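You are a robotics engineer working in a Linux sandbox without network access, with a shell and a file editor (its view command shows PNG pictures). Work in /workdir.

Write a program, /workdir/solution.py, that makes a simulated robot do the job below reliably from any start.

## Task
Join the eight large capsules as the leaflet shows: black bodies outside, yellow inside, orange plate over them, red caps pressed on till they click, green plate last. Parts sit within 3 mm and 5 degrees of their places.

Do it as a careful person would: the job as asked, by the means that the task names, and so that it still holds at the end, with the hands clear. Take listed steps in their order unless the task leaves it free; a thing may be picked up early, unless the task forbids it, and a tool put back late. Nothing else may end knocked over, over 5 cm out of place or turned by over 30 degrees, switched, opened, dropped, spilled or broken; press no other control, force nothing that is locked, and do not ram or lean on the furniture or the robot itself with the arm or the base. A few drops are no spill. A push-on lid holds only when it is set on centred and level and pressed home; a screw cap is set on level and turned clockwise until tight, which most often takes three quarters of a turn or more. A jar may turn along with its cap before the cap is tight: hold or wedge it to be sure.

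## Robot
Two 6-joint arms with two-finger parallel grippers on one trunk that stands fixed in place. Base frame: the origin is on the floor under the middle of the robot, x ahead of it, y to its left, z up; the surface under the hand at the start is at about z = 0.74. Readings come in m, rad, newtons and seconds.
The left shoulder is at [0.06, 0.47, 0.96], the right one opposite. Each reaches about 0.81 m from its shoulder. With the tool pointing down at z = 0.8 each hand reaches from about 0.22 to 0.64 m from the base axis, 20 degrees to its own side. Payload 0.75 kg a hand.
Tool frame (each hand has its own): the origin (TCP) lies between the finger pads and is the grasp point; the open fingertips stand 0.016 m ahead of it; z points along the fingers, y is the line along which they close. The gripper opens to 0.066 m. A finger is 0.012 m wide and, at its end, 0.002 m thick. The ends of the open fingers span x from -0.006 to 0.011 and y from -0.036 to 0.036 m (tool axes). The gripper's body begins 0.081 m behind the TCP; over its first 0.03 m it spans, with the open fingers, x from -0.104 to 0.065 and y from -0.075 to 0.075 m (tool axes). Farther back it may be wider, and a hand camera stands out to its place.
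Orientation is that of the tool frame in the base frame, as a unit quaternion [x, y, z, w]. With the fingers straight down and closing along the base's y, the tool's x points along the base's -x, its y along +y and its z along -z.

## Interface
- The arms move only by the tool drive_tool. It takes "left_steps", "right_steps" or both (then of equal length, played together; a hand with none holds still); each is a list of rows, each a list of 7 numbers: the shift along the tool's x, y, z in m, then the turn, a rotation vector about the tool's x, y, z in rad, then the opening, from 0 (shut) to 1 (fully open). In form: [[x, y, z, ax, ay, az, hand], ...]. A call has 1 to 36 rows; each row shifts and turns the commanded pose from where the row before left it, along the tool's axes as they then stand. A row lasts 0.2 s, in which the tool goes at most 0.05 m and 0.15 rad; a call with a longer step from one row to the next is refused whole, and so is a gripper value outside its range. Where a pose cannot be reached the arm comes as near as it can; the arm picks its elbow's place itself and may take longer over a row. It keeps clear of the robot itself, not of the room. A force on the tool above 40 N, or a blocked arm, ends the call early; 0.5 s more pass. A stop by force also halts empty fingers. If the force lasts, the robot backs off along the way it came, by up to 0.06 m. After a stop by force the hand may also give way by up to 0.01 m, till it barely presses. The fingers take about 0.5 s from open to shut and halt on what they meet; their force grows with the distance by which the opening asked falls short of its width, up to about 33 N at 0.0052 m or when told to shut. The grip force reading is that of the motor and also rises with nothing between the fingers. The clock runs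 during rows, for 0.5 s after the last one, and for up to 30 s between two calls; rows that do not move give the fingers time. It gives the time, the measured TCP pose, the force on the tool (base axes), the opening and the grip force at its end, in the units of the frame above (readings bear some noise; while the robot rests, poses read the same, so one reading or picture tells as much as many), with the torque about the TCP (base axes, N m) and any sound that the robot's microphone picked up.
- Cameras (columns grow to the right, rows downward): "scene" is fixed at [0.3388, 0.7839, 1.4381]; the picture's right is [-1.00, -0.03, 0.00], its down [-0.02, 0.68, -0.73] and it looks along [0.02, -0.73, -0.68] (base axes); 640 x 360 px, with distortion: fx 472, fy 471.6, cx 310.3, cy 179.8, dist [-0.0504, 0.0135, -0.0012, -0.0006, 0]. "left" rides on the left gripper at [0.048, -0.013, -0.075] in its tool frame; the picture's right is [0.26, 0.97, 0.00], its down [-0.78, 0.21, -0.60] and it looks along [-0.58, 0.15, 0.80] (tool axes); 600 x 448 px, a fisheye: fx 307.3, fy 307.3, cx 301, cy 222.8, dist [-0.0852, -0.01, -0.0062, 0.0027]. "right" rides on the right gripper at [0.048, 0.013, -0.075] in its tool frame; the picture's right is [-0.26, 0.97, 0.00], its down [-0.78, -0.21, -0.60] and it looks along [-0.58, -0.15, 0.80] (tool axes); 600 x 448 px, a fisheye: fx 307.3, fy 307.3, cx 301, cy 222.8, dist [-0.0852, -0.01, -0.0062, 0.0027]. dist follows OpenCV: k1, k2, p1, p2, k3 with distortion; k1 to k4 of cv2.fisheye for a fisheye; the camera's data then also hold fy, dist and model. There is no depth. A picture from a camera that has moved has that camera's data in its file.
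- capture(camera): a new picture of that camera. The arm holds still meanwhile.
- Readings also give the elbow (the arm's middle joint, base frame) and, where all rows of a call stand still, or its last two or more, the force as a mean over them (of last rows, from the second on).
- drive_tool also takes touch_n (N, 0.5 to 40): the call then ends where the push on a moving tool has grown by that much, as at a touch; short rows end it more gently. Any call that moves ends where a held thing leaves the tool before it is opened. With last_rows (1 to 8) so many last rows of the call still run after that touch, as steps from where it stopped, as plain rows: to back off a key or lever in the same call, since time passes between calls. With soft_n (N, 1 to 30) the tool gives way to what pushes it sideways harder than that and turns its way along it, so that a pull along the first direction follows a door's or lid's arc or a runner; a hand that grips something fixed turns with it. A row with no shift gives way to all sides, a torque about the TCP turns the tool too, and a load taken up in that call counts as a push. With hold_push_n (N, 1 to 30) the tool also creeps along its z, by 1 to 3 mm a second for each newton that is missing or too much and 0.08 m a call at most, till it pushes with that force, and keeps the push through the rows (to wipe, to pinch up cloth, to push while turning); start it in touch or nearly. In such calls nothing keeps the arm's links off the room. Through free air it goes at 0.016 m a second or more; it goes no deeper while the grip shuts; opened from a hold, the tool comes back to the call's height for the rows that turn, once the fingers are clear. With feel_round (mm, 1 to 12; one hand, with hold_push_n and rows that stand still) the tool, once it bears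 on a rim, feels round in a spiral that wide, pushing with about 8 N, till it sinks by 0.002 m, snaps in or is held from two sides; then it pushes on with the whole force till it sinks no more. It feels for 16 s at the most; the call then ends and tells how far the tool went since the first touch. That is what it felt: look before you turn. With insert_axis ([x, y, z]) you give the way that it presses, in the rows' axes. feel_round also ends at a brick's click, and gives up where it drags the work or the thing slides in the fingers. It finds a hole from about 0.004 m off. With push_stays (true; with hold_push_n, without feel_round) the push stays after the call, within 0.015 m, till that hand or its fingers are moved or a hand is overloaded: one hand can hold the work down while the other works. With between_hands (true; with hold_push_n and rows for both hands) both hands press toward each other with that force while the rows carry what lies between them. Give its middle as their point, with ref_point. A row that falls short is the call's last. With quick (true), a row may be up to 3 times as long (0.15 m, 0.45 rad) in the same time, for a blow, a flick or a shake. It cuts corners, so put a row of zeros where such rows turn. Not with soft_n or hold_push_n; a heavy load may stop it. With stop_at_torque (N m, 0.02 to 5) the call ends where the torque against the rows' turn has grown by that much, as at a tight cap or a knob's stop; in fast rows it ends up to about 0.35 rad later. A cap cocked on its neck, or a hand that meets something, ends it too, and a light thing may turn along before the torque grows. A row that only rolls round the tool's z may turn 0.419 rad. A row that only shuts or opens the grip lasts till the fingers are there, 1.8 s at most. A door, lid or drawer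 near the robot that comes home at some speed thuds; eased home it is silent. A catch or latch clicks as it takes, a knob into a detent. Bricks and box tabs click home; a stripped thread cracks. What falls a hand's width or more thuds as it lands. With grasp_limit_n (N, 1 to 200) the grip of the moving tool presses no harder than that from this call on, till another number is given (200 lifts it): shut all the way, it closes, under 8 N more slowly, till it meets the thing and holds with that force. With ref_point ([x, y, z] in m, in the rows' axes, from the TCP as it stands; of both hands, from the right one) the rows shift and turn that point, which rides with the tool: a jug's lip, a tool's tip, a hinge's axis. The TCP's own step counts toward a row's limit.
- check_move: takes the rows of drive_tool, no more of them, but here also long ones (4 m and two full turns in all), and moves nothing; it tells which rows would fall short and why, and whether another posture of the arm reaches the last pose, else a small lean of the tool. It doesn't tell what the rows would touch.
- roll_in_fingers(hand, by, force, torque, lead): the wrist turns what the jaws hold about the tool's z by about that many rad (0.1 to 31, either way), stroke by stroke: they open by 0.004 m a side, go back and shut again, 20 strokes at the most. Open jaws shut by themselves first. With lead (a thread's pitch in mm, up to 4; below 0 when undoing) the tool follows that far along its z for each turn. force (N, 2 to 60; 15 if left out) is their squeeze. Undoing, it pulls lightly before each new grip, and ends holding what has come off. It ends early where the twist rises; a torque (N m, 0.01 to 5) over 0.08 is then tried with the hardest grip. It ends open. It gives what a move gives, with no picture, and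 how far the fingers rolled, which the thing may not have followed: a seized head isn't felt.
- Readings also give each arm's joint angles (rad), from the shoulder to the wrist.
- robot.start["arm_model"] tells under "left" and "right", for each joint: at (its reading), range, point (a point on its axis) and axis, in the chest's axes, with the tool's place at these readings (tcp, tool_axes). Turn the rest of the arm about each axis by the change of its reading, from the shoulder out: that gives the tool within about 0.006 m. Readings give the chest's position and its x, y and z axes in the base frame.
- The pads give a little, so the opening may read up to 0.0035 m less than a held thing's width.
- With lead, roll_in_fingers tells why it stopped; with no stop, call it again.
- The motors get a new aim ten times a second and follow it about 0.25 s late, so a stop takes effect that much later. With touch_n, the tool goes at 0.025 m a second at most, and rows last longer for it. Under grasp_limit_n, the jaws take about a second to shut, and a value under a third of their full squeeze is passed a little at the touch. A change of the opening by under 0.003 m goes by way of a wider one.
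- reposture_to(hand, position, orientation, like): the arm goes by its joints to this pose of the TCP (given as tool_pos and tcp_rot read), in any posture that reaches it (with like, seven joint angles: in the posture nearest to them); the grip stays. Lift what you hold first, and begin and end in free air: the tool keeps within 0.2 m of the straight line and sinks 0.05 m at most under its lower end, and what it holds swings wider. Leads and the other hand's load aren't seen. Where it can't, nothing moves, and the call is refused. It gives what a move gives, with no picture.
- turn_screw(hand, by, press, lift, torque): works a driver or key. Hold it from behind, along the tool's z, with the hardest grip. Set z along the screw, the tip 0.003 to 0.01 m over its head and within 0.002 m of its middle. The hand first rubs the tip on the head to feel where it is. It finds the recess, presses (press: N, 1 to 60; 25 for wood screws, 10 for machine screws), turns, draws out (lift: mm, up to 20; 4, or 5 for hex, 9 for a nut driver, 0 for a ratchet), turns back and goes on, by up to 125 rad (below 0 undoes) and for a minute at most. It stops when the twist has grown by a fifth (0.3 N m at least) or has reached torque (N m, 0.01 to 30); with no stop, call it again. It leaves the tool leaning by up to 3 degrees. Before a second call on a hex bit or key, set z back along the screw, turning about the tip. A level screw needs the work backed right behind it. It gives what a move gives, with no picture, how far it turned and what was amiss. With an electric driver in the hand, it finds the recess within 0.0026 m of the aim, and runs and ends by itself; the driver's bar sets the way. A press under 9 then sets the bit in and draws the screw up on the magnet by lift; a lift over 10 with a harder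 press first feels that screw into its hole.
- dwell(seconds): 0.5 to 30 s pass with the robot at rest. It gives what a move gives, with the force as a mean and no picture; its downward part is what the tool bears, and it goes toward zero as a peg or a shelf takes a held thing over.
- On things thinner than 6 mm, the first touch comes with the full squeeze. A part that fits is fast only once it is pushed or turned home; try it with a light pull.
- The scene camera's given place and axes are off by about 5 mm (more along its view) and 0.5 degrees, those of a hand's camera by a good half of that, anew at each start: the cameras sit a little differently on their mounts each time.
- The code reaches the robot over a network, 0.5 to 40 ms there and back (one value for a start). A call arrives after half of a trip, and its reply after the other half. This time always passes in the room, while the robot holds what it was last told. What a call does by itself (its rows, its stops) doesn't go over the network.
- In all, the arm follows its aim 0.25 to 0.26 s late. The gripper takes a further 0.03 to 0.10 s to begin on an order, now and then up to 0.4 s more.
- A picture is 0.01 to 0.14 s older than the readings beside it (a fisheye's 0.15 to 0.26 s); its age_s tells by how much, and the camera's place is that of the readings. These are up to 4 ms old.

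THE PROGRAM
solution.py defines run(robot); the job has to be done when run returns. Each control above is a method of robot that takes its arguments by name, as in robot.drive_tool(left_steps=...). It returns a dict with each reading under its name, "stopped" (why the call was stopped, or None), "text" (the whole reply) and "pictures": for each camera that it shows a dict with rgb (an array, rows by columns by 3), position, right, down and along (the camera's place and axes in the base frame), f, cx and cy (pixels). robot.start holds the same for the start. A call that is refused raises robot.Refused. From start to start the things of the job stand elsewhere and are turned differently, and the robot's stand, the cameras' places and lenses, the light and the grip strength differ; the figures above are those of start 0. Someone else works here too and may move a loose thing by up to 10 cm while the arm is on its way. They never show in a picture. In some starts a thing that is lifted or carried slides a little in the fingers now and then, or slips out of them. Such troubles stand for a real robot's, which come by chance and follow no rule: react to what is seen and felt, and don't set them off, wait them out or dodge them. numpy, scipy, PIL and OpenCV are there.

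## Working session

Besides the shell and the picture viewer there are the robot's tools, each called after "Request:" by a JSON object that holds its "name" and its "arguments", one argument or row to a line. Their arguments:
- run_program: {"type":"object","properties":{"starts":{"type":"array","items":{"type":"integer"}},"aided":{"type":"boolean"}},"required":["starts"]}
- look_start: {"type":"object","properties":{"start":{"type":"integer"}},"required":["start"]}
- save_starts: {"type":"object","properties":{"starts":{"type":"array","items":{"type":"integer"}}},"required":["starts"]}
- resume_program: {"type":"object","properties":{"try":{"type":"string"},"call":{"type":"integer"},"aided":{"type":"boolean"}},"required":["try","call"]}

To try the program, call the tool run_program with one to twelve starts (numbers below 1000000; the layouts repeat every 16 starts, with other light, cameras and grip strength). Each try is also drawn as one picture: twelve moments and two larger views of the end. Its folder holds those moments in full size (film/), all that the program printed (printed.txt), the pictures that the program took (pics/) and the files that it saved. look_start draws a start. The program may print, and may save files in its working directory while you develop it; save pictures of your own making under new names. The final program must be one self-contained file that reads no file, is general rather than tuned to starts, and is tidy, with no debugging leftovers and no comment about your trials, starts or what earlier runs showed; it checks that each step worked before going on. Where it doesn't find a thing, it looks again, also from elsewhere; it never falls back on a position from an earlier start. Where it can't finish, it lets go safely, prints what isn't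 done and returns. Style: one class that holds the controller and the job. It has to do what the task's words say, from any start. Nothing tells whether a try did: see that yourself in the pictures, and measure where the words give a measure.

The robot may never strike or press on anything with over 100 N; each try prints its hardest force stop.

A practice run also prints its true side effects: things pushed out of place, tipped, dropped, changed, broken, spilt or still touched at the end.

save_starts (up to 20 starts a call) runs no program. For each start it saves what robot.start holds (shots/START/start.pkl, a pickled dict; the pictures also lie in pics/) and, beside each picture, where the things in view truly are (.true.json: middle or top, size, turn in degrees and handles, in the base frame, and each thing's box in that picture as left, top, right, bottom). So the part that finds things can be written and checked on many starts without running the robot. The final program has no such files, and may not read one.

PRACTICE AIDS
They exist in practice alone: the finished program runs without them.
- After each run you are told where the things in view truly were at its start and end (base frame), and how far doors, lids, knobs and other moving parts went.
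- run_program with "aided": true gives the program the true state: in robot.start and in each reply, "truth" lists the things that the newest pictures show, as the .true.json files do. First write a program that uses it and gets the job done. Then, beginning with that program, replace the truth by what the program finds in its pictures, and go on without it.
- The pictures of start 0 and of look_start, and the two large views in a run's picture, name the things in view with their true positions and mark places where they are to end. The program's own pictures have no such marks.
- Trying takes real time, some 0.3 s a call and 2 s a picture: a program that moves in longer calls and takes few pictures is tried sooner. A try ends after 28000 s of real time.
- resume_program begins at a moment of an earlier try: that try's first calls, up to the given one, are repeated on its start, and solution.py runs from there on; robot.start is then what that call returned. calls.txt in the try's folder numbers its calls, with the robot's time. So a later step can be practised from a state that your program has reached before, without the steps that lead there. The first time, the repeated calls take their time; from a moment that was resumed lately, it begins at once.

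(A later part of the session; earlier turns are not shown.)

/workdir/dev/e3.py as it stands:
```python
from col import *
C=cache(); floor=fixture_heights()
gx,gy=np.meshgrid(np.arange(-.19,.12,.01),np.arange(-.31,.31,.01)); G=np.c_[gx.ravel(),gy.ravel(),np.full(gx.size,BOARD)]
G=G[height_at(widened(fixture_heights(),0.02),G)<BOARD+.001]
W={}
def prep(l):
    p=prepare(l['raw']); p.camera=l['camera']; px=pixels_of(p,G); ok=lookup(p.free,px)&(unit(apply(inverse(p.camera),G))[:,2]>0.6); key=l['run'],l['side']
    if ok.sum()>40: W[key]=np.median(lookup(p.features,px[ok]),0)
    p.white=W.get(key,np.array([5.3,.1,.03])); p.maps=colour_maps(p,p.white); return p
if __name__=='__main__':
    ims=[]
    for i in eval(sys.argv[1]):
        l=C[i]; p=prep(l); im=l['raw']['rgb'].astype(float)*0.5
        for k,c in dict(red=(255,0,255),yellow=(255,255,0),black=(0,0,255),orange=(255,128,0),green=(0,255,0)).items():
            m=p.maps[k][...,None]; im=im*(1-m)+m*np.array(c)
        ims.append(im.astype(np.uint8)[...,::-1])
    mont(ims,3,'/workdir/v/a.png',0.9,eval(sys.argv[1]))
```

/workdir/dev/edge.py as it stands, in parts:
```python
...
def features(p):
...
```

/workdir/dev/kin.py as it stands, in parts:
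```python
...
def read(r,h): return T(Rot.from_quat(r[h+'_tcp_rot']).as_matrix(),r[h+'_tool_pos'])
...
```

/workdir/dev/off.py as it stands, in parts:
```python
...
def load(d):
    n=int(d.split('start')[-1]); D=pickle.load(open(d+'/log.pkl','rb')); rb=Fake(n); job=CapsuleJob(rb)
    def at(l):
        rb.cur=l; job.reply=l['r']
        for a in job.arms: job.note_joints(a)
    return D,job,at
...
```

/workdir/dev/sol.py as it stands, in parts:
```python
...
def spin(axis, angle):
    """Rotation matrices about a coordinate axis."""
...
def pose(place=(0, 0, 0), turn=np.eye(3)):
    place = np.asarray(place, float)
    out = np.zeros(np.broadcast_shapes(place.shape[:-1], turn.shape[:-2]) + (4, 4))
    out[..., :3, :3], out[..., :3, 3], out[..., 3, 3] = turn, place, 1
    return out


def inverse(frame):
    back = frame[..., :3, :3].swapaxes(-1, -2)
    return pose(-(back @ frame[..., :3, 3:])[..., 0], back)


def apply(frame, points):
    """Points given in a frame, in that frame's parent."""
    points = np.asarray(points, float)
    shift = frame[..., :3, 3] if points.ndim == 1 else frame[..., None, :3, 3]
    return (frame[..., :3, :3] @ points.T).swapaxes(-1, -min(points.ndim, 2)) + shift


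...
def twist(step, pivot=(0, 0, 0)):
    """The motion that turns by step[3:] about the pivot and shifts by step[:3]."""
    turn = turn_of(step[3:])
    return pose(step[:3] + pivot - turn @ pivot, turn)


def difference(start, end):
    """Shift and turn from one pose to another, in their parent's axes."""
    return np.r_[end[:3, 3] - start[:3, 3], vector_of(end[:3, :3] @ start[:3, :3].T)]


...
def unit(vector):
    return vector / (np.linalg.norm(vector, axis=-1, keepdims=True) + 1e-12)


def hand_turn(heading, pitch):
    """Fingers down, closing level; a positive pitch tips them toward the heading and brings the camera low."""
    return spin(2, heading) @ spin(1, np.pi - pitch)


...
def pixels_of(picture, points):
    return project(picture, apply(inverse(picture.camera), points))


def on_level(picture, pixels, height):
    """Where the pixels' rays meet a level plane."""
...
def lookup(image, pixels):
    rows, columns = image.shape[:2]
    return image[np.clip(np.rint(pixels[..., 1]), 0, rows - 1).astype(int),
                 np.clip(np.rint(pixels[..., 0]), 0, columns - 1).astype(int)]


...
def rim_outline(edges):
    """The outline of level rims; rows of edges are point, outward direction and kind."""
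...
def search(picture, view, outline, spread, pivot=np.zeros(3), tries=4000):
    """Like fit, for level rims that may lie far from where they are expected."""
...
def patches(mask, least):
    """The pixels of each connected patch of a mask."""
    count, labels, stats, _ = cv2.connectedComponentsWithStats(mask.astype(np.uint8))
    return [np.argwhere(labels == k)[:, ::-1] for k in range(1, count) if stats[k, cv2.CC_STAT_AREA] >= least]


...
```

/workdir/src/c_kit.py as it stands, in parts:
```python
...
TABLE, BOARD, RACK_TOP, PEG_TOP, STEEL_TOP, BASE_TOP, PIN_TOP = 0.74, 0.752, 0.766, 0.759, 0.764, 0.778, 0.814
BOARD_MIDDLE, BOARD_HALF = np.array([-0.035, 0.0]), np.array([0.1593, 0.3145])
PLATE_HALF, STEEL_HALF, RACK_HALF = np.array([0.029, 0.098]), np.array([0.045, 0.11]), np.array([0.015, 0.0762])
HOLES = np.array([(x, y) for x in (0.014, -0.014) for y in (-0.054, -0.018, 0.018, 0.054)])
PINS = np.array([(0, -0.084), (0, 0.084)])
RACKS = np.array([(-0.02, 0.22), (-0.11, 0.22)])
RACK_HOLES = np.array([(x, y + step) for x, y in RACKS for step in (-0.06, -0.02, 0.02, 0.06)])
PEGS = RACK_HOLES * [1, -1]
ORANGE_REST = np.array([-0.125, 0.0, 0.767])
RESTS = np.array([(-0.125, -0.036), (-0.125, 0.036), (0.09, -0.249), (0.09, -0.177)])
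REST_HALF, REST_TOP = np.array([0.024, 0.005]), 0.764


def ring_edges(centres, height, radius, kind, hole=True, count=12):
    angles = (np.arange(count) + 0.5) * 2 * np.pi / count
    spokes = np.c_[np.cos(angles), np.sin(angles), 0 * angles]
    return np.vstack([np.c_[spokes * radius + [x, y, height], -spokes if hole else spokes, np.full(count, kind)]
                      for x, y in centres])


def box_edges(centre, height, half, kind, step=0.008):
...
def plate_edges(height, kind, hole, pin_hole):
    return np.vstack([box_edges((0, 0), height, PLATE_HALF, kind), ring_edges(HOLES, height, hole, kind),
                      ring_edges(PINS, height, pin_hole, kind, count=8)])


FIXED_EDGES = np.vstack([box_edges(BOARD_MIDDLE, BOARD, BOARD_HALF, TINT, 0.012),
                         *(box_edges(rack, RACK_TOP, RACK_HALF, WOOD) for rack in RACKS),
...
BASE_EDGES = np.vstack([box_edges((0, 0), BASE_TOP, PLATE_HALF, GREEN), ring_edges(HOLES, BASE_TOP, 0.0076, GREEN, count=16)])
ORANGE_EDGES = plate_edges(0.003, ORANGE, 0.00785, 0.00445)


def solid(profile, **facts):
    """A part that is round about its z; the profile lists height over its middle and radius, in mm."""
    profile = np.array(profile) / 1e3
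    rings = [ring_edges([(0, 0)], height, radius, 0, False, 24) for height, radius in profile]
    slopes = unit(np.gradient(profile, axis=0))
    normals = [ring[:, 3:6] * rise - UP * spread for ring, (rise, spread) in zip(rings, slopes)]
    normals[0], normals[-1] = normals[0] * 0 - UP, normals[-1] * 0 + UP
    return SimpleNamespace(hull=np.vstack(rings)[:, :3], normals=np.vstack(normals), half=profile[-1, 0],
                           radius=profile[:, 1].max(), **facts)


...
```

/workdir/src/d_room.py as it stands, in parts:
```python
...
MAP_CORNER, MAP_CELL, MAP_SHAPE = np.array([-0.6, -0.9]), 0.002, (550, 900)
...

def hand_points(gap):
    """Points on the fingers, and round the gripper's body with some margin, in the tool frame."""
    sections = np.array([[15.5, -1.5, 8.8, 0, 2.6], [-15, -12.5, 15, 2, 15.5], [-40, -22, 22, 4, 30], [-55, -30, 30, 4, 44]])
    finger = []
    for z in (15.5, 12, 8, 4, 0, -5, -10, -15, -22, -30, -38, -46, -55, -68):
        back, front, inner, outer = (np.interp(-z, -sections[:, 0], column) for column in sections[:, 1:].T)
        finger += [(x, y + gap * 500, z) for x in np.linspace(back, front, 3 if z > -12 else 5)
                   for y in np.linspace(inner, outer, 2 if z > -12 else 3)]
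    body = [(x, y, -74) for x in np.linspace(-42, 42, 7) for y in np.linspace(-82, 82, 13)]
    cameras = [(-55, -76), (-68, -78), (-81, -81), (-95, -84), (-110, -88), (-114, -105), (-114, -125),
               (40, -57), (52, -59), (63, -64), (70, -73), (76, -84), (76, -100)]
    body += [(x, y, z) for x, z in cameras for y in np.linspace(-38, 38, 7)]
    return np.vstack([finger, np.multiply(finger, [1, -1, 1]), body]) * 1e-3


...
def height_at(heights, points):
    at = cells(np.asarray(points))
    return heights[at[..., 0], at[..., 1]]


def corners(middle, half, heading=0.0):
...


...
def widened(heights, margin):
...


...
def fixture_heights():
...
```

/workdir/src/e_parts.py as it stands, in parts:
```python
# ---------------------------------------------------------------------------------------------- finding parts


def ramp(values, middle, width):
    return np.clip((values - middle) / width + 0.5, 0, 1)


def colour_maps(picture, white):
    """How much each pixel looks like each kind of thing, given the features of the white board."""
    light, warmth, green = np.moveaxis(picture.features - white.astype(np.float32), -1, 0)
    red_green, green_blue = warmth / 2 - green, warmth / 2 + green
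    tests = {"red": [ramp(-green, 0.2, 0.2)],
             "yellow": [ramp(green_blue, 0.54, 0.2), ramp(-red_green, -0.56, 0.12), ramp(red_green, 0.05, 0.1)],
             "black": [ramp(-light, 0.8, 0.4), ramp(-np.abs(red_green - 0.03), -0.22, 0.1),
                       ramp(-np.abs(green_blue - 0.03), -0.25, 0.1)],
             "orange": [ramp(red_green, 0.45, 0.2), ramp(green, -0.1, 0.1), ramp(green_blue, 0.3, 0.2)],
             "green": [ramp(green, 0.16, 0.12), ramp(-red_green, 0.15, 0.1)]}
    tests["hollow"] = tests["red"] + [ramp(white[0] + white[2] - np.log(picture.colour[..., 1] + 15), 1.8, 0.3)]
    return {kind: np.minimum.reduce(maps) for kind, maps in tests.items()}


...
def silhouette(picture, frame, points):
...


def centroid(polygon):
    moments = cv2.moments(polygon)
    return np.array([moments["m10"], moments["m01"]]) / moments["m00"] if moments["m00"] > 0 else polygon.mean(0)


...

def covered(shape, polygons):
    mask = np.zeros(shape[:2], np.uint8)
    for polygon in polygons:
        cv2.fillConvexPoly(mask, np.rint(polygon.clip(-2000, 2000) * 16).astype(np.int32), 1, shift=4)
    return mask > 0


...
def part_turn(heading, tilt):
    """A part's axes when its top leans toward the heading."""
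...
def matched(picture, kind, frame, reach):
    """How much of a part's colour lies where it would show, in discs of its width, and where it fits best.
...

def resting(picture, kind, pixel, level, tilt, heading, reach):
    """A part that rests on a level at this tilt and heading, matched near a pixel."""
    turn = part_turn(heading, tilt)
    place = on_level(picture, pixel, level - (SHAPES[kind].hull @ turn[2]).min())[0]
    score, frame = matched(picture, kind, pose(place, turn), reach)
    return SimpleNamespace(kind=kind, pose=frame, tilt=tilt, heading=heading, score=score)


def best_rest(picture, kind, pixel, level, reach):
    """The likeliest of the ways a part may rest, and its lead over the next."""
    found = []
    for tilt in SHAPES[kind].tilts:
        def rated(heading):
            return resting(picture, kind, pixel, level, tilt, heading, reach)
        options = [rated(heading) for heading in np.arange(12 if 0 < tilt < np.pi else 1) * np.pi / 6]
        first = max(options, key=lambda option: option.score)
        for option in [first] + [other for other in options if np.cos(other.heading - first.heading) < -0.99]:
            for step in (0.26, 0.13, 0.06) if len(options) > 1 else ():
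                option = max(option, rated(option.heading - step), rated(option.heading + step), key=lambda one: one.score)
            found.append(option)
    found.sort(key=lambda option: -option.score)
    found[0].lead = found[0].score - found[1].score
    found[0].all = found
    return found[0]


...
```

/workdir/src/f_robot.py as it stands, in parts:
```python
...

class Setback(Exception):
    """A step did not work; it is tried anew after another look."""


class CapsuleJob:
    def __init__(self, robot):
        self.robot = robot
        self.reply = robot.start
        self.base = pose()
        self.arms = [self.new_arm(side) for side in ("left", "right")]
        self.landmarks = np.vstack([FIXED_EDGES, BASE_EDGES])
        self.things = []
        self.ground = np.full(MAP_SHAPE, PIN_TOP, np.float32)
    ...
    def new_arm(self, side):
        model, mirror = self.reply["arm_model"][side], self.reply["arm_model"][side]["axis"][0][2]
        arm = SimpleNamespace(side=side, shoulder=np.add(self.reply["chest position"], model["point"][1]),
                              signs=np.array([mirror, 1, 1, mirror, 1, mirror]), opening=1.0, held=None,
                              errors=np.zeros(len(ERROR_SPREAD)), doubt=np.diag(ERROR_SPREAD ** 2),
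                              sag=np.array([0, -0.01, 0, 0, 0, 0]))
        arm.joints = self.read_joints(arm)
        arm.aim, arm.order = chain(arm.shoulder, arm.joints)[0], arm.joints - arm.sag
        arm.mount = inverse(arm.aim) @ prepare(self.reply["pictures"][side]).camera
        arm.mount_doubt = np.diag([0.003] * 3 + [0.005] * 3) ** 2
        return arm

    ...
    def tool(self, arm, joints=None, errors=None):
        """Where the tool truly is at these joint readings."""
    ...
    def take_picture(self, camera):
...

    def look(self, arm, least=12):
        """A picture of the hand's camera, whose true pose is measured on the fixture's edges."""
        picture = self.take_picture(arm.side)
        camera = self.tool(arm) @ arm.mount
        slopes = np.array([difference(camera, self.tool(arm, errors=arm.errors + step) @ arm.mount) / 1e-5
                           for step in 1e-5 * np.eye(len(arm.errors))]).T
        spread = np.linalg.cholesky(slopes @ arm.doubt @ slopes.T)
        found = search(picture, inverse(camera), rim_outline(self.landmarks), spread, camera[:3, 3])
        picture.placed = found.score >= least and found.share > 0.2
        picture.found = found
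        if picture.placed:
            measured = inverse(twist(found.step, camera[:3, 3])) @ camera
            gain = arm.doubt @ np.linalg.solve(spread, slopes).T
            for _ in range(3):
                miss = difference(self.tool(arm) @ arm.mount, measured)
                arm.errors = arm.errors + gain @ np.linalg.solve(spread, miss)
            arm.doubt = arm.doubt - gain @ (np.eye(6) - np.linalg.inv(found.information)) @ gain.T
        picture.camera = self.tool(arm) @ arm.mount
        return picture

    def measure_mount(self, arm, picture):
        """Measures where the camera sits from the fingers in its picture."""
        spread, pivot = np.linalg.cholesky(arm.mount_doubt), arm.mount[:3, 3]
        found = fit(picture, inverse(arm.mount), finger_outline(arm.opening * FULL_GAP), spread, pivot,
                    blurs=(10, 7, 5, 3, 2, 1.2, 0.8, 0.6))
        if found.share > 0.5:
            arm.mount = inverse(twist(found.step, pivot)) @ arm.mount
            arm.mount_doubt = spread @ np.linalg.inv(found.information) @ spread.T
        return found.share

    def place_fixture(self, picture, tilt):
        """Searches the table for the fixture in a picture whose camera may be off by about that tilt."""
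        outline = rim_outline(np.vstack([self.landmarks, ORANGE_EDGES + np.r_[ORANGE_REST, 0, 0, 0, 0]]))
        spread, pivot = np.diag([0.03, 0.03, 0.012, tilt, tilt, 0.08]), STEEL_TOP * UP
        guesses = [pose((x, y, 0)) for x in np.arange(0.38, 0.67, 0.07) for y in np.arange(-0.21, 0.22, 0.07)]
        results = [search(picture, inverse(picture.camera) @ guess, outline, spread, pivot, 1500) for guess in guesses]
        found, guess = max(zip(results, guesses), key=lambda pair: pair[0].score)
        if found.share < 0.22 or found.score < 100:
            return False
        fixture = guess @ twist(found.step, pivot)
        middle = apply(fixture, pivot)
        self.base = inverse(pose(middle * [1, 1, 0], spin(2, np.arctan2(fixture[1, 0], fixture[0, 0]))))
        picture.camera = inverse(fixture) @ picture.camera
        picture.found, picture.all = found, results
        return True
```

View /workdir/v/a.png

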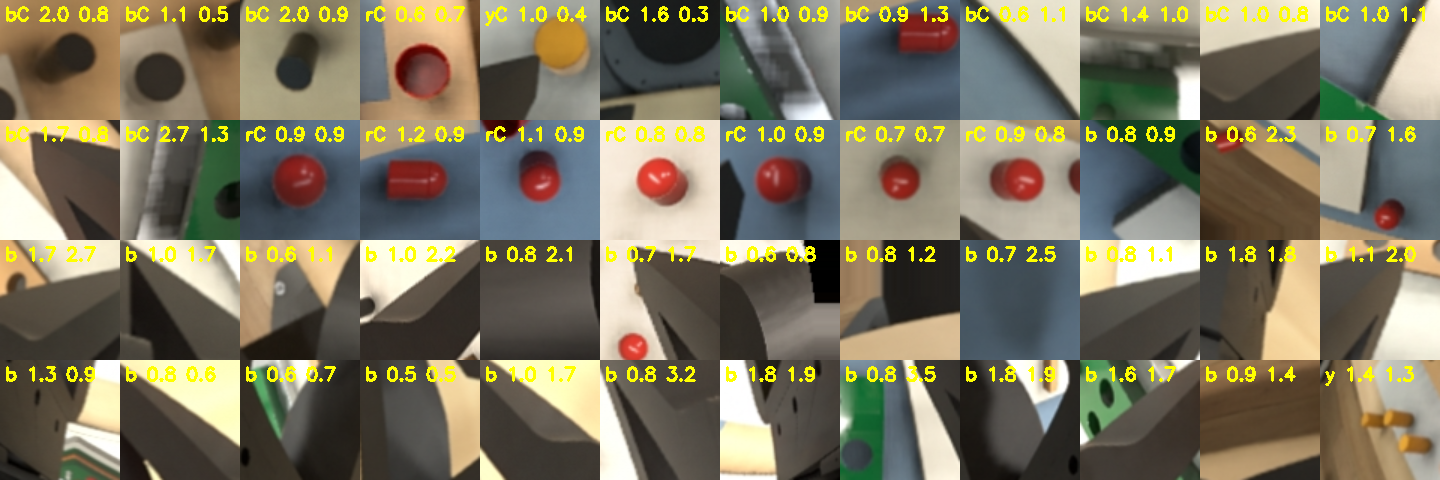

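```bash
cd /workdir
python - <<'EOF'
s=open('src/c_kit.py').read()
i=s.index('def solid(profile')
s=s[:i]+'''def grips(turns, holds):
    """A thing's poses in the hand when the pads, turned like that, are at these points of it."""
    return inverse(pose(holds - turns @ PAD, turns)).reshape(-1, 4, 4)


def solid(profile, hold, tilts, mouth=None):
    """A part that is round about its z, held at that height and at rest at these tilts.

    The profile lists height over its middle and radius, in mm.
    """
    profile = np.array(profile) / 1e3
    rings = [ring_edges([(0, 0)], height, radius, 0, False, 24) for height, radius in profile]
    normals = [ring[:, 3:6] * rise - UP * flare for ring, (rise, flare) in zip(rings, unit(np.gradient(profile, axis=0)))]
    normals[0], normals[-1] = normals[0] * 0 - UP, normals[-1] * 0 + UP
    turns, shallow = hand_turn(0, np.arange(72) * np.pi / 36), np.array([0, 0.002])[:, None, None]
    return SimpleNamespace(hull=np.vstack(rings)[:, :3], normals=np.vstack(normals), half=profile[-1, 0],
                           radius=profile[:, 1].max(), tilts=tilts, mouth=mouth, tips=-profile[-1:, :1] * UP,
                           spins=spin(2, HEADINGS), grips=grips(turns, hold * UP - shallow * turns[:, :, 2]),
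                           grip_costs=np.repeat([0, 0.6], len(turns)), gap=2 * profile[:, 1].max() + 0.02)


def plate(half, kind, hole):
    """A plate of that half thickness; it is held across, with the fingertips just above its underside."""
    turns, along = hand_turn(np.pi / 2, np.arange(-12, 13) * np.pi / 36), np.arange(-4, 5) * 0.012
    height = -(np.array([(-0.0048, 0, 0.0056), (0.0049, 0, 0.0056)]) @ turns[:, 2].T).min(0) - half + max(half - 0.004, 0)
    holds = along[:, None, None] * np.eye(3)[1] + height[:, None] * UP
    rim = box_edges((0, 0), 0, PLATE_HALF, 0)[:, :3]
    return SimpleNamespace(hull=np.vstack([rim + half * UP, rim - half * UP]), half=half, radius=PLATE_HALF[0],
                           edges=plate_edges(half, kind, hole, 0.00445), tips=np.c_[PINS, [-half] * 2],
                           spins=spin(2, np.array([0, np.pi])), grips=grips(turns, holds),
                           grip_costs=np.repeat(600 * along ** 2, len(turns)), gap=FULL_GAP)


BODY = solid([(-17, 1.8), (-16.2, 3.8), (-14.5, 5.7), (-12.3, 6.7), (-10, 7), (16.9, 7), (16.95, 7), (17, 7)],
             0.009, (0, np.pi / 2))
CAP = solid([(-10.2, 8.4), (-10.1, 8.4), (2.5, 8.4), (4.5, 8.1), (6.5, 7.2), (8.2, 5.7), (9.5, 3.6), (10.2, 1)],
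            0.001, (0, 2.04, 2.67, np.pi), ring_edges([(0, 0)], -0.0102, 0.0078, 0)[:, :3])
PARTS = {"yellow": BODY, "black": BODY, "red": CAP}
PLATES = {"orange": plate(0.003, ORANGE, 0.00785), "green": plate(0.0065, GREEN, 0.0087)}
SHAPES = {**PARTS, **PLATES}

# The leaflet's steps: what goes where, and from how far above its seat it is guided.
STEPS = [*(("yellow", np.r_[HOLES[k], 0.781], 0.014) for k in (1, 2, 5, 6)),
         *(("black", np.r_[HOLES[k], 0.781], 0.014) for k in (0, 3, 4, 7)),
         ("orange", 0.781 * UP, 0.036),
         *(("red", np.r_[hole, 0.7945], 0.014) for hole in HOLES),
         ("green", 0.7905 * UP, 0.030)]


'''
s=s.replace("ORANGE_EDGES = plate_edges(0.003, ORANGE, 0.00785, 0.00445)\n","")
s=s.replace("REST_HALF, REST_TOP = np.array([0.024, 0.005]), 0.764\n","""REST_HALF, REST_TOP = np.array([0.024, 0.005]), 0.764
PAD = np.array([0.0036, 0.0, 0.0095])          # the point between the fingertips that holds a thing, tool frame
HEADINGS = np.arange(48) * np.pi / 24
""")
s=s.replace("ORANGE_REST = np.array([-0.125, 0.0, 0.767])\nRESTS = np.array([(-0.125, -0.036), (-0.125, 0.036), (0.09, -0.249), (0.09, -0.177)])","PLATE_RESTS = np.array([(-0.125, 0.0), (0.09, -0.213)])\nRESTS = np.array([(x, y + step) for x, y in PLATE_RESTS for step in (-0.036, 0.036)])")
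open('src/c_kit.py','w').write(s)

s=open('src/d_room.py').read()
i=s.index('PAD = '); j=s.index('def hand_points')
s=s[:i]+'''TALLEST = BOARD + 2 * BODY.half                 # no loose part stands higher
HOVER = 0.05


'''+s[j:]
open('src/d_room.py','w').write(s)

s=open('src/e_parts.py').read()
s=s.replace("    found[0].all = found\n","")
s=s.replace('''def colour_maps(picture, white):
    """How much each pixel looks like each kind of thing, given the features of the white board."""
''','''def in_view(picture, points):
    ahead = unit(apply(inverse(picture.camera), points))[..., 2] > 0.55
    return ahead & lookup(picture.free, pixels_of(picture, points))


def in_sight(picture, points, heights):
    """Which points show in a picture steeply enough, with nothing of the height map before them."""
    sight = picture.camera[:3, 3] - points
    between = points + sight * np.linspace(0.03, 0.4, 8)[:, None, None]
    return in_view(picture, points) & (unit(sight)[:, 2] > 0.55) & (height_at(heights, between) < between[..., 2]).all(0)


def board_colour(picture, known):
    """The colour features of the white board, or the known ones where too little of it shows."""
    seen = BOARD_SPOTS[in_view(picture, BOARD_SPOTS)]
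    return np.median(lookup(picture.features, pixels_of(picture, seen)), 0) if len(seen) > 60 else known


def colour_maps(picture, white):
    """How much each pixel looks like each kind of thing, given the features of the white board."""
''')
s=s.replace('''finding parts

''','''finding parts

BOARD_SPOTS = np.array([(x, y, BOARD) for x in np.arange(-0.18, 0.12, 0.01) for y in np.arange(-0.3, 0.3, 0.01)])
BOARD_SPOTS = BOARD_SPOTS[height_at(widened(fixture_heights(), 0.02), BOARD_SPOTS) < BOARD + 0.001]
TABLE_GRID = np.dstack(np.meshgrid(np.arange(-0.28, 0.3, 0.004), np.arange(-0.58, 0.58, 0.004), 0.766, indexing="ij"))

''',1)
i=s.index('def centroid'); j=s.index('def covered')
s=s[:i]+s[j:]
i=s.index('def resting(')
s=s[:i]+'''def rest_height(shape, turn):
    return -(shape.hull @ turn[2]).min()


def resting(picture, kind, pixel, level, tilt, heading, reach):
    """A part that rests on a level at this tilt and heading, matched near a pixel."""
    turn = part_turn(heading, tilt)
    place = on_level(picture, pixel, level + rest_height(SHAPES[kind], turn))[0]
    score, frame = matched(picture, kind, pose(place, turn), reach)
    return SimpleNamespace(kind=kind, pose=frame, heading=heading, score=score, lead=0.0)


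def best_rest(picture, kind, pixel, level, reach):
    """The likeliest of the ways a part may rest, with its lead over the one whose top points elsewhere."""
    found = []
    for tilt in SHAPES[kind].tilts:
        def rated(heading):
            return resting(picture, kind, pixel, level, tilt, heading, reach)
        options = [rated(heading) for heading in np.arange(12 if 0 < tilt < np.pi else 1) * np.pi / 6]
        first = max(options, key=lambda option: option.score)
        for option in [first] + [other for other in options if np.cos(other.heading - first.heading) < -0.99]:
            for step in (0.26, 0.13, 0.06) if len(options) > 1 else ():
                option = max(option, rated(option.heading - step), rated(option.heading + step), key=lambda one: one.score)
            found.append(option)
    found[0].score += 0.35 * (SHAPES[kind] is BODY)
    best = max(found, key=lambda option: option.score)
    best.lead = best.score - max(other.score for other in found if other.pose[:3, 2] @ best.pose[:3, 2] < 0.6)
    return best


def surround(picture, pixels):
    """Pixels a little outside a patch."""
    spokes = ring_edges([(0, 0)], 0, 1, 0, count=24)[:, :2]
    return pixels[(pixels @ spokes.T).argmax(0)] + 3.5 * spokes


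def sightings(picture, kind, floor, ground, holes):
    """The parts of a kind in a picture; how they rest is told only for those seen closely from above."""
    shape, holes, light = SHAPES[kind], pixels_of(picture, holes), picture.features[..., 0]
    mask = cv2.morphologyEx((picture.maps[kind] > 0.5).astype(np.uint8), cv2.MORPH_OPEN, np.ones((3, 3)))
    for pixels in patches(mask, 20):
        middle, ring = pixels.mean(0), surround(picture, pixels)
        spot = on_level(picture, middle, BOARD + shape.half)
        sight, level = picture.camera[:3, 3] - spot[0], float(height_at(floor, spot[0]))
        distance = np.linalg.norm(sight)
        size = picture.focal[0] * shape.radius / distance
        if not (1.8 < len(pixels) / size ** 2 < 16 and level > 0 and in_sight(picture, spot, ground)[0]):
            continue
        if kind == "black" and (np.linalg.norm(holes - middle, axis=1).min() < size
                                or np.percentile(lookup(light, ring), 40) - np.median(lookup(light, pixels)) < 0.42):
            continue
        close = distance < 0.2 and sight[2] > 0.88 * distance and lookup(picture.free, ring).all()
        reach = int(size * 1.2) + 1
        seen = best_rest(picture, kind, middle, level, reach) if close else resting(picture, kind, middle, level, 0, 0, reach)
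        seen.doubt = distance * (0.3 + np.arccos(sight[2] / distance)) + (not close)
        if seen.score > 0.45:
            yield seen


def best_box(evidence):
    """The level pose of the plate-sized box on the table grid that holds the most evidence, and how full it is."""
    best = (-1.0, None)
    for heading in np.arange(36) * np.pi / 36:
        stencil = covered((53, 53), [corners((0, 0), PLATE_HALF, heading)[:, ::-1] / 0.004 + 26]).astype(np.float32)
        sums = cv2.filter2D(evidence, -1, stencil / stencil.sum(), borderType=cv2.BORDER_CONSTANT)
        if sums.max() > best[0]:
            best = sums.max(), pose(TABLE_GRID.reshape(-1, 3)[sums.argmax()], spin(2, heading))
    return best


'''
open('src/e_parts.py','w').write(s)

s=open('src/f_robot.py').read()
i=s.index('class Setback'); j=s.index('    # ---',s.index('class CapsuleJob'))
s=s[:i]+'''# Room wanted round the hand, and what a pose costs that has less.
MARGINS = ((0.0, np.inf), (0.002, 2.5), (0.004, 0.7), (0.008, 0.25))
# Places to look at on each arm's side when searching the table.
LOOKOUTS = ((-0.06, 0.08), (-0.06, 0.22), (0.03, 0.15), (0.06, 0.36), (-0.12, 0.38), (-0.16, 0.12), (0.1, 0.04))
# Offsets to try in turn when a thing does not enter its seat.
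NUDGES = np.array([(0, 0), (0, 0), (1, 0), (-1, 0), (0, 1), (0, -1), (1.6, 1.6), (-1.6, -1.6), (1.6, -1.6), (-1.6, 1.6)]) * 1.2e-3


class CapsuleJob:
    """Controls both arms and does the job. A step that does not work raises RuntimeError and is tried anew."""

    def __init__(self, robot):
        self.robot = robot
        self.reply = robot.start
        self.base = pose()
        self.arms = [self.new_arm(side) for side in ("left", "right")]
        self.working = None
        self.clicks = 0
        self.things = []
        self.seated = {}
        self.evidence = {kind: np.zeros(TABLE_GRID.shape[:2], np.float32) for kind in PLATES}
        self.ground = np.full(MAP_SHAPE, PIN_TOP, np.float32)

'''+s[j:]
s=s.replace("sag=np.array([0, -0.01, 0, 0, 0, 0]))","sag=np.array([0, -0.01, 0, 0, 0, 0]), white=np.array([5.35, 0.1, 0.03]))")
i=s.index('    def look(self'); j=s.index('    def measure_mount')
s=s[:i]+'''    def look(self, arm):
        """A picture of the hand's camera, whose true pose is measured on the fixture's edges."""
        picture = self.take_picture(arm.side)
        camera = picture.camera = self.tool(arm) @ arm.mount
        slopes = np.array([difference(camera, self.tool(arm, errors=arm.errors + step) @ arm.mount) / 1e-5
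                           for step in 1e-5 * np.eye(len(arm.errors))]).T
        spread = np.linalg.cholesky(slopes @ arm.doubt @ slopes.T)
        if arm.held:
            arm.held.pose = self.tool(arm) @ arm.in_hand
        bare = self.without(picture, self.things)
        found = search(bare, inverse(camera), rim_outline(LANDMARKS), spread, camera[:3, 3])
        if found.score >= 12 and found.share > 0.2:
            measured = inverse(twist(found.step, camera[:3, 3])) @ camera
            gain = arm.doubt @ np.linalg.solve(spread, slopes).T
            for _ in range(3):
                miss = difference(self.tool(arm) @ arm.mount, measured)
                arm.errors = arm.errors + gain @ np.linalg.solve(spread, miss)
            arm.doubt = arm.doubt - gain @ (np.eye(6) - np.linalg.inv(found.information)) @ gain.T
        picture.camera, picture.found = self.tool(arm) @ arm.mount, found
        arm.white = board_colour(bare, arm.white)
        picture.maps = colour_maps(picture, arm.white)
        return picture

    @staticmethod
    def without(picture, things):
        """The picture with these things masked off."""
        hidden = covered(picture.free.shape, [silhouette(picture, thing.pose, thing.shape.hull) for thing in things])
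        return SimpleNamespace(**{**vars(picture), "free": picture.free & (cv2.dilate(hidden.astype(np.uint8), np.ones((5, 5))) == 0)})

'''+s[j:]
s=s.replace("np.vstack([self.landmarks, ORANGE_EDGES + np.r_[ORANGE_REST, 0, 0, 0, 0]])","np.vstack([LANDMARKS, PLATES[\"orange\"].edges + np.r_[PLATE_RESTS[0], REST_TOP + 0.003, [0] * 4]])")
s=s.replace("        picture.found, picture.all = found, results\n","")
open('src/f_robot.py','w').write(s)
s=open('src/c_kit.py').read()
i=s.index('FIXED_EDGES'); j=s.index('def grips')
s=s[:i]+'''LANDMARKS = np.vstack([box_edges(BOARD_MIDDLE, BOARD, BOARD_HALF, TINT, 0.012),
                       *(box_edges(rack, RACK_TOP, RACK_HALF, WOOD) for rack in RACKS),
                       ring_edges(RACK_HOLES, RACK_TOP, 0.0074, WALL), ring_edges(PEGS, PEG_TOP, 0.0061, WOOD, False),
                       box_edges((0, 0), STEEL_TOP, STEEL_HALF, SHADE), box_edges((0, 0), BASE_TOP, PLATE_HALF, GREEN),
                       ring_edges(HOLES, BASE_TOP, 0.0076, GREEN, count=16)])


'''+s[j:]
open('src/c_kit.py','w').write(s)
EOF
python - <<'EOF'
import pickle
L=pickle.load(open('/workdir/runs/017_start0/log.pkl','rb'))
EOF
grep -n "heard" -r runs/017_start0/*.txt | head -3; python - <<'EOF'
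import pickle
D=pickle.load(open('/workdir/runs/005_start1/log.pkl','rb')); print([k for k in D['pics'][3]['r']]); print(D['pics'][3]['r']['text'][-300:])
EOF
```

```text
runs/017_start0/printed.txt:12:   #38 ['heard: snap']
['stopped', 'text', 'time', 'left_tool_pos', 'left_tcp_rot', 'left_wrist_force', 'left_mean force', 'left_moment', 'left_finger_gap', 'left_gripper_force', 'left_joint angles', 'left_elbow', 'right_tool_pos', 'right_tcp_rot', 'right_wrist_force', 'right_mean force', 'right_moment', 'right_finger_gap', 'right_gripper_force', 'right_joint angles', 'right_elbow', "left joints allow a turn about the tool's z of", 'chest position', 'chest axes', 'truth']
ght_gripper_force: 0.0
right_joint angles: [-0.834, -0.482, 0.0, 2.255, 0.024, 1.391, -0.04]
right_elbow: [0.0023, -0.4052, 1.2532]
left joints allow a turn about the tool's z of: [4.014, -1.92]
chest position: [-0.0001, 0.0001, 0.9602]
chest axes: [[1.0, 0.0, 0.0], [0.0, 1.0, 0.0], [0.0, 0.0, 1.0]]
```

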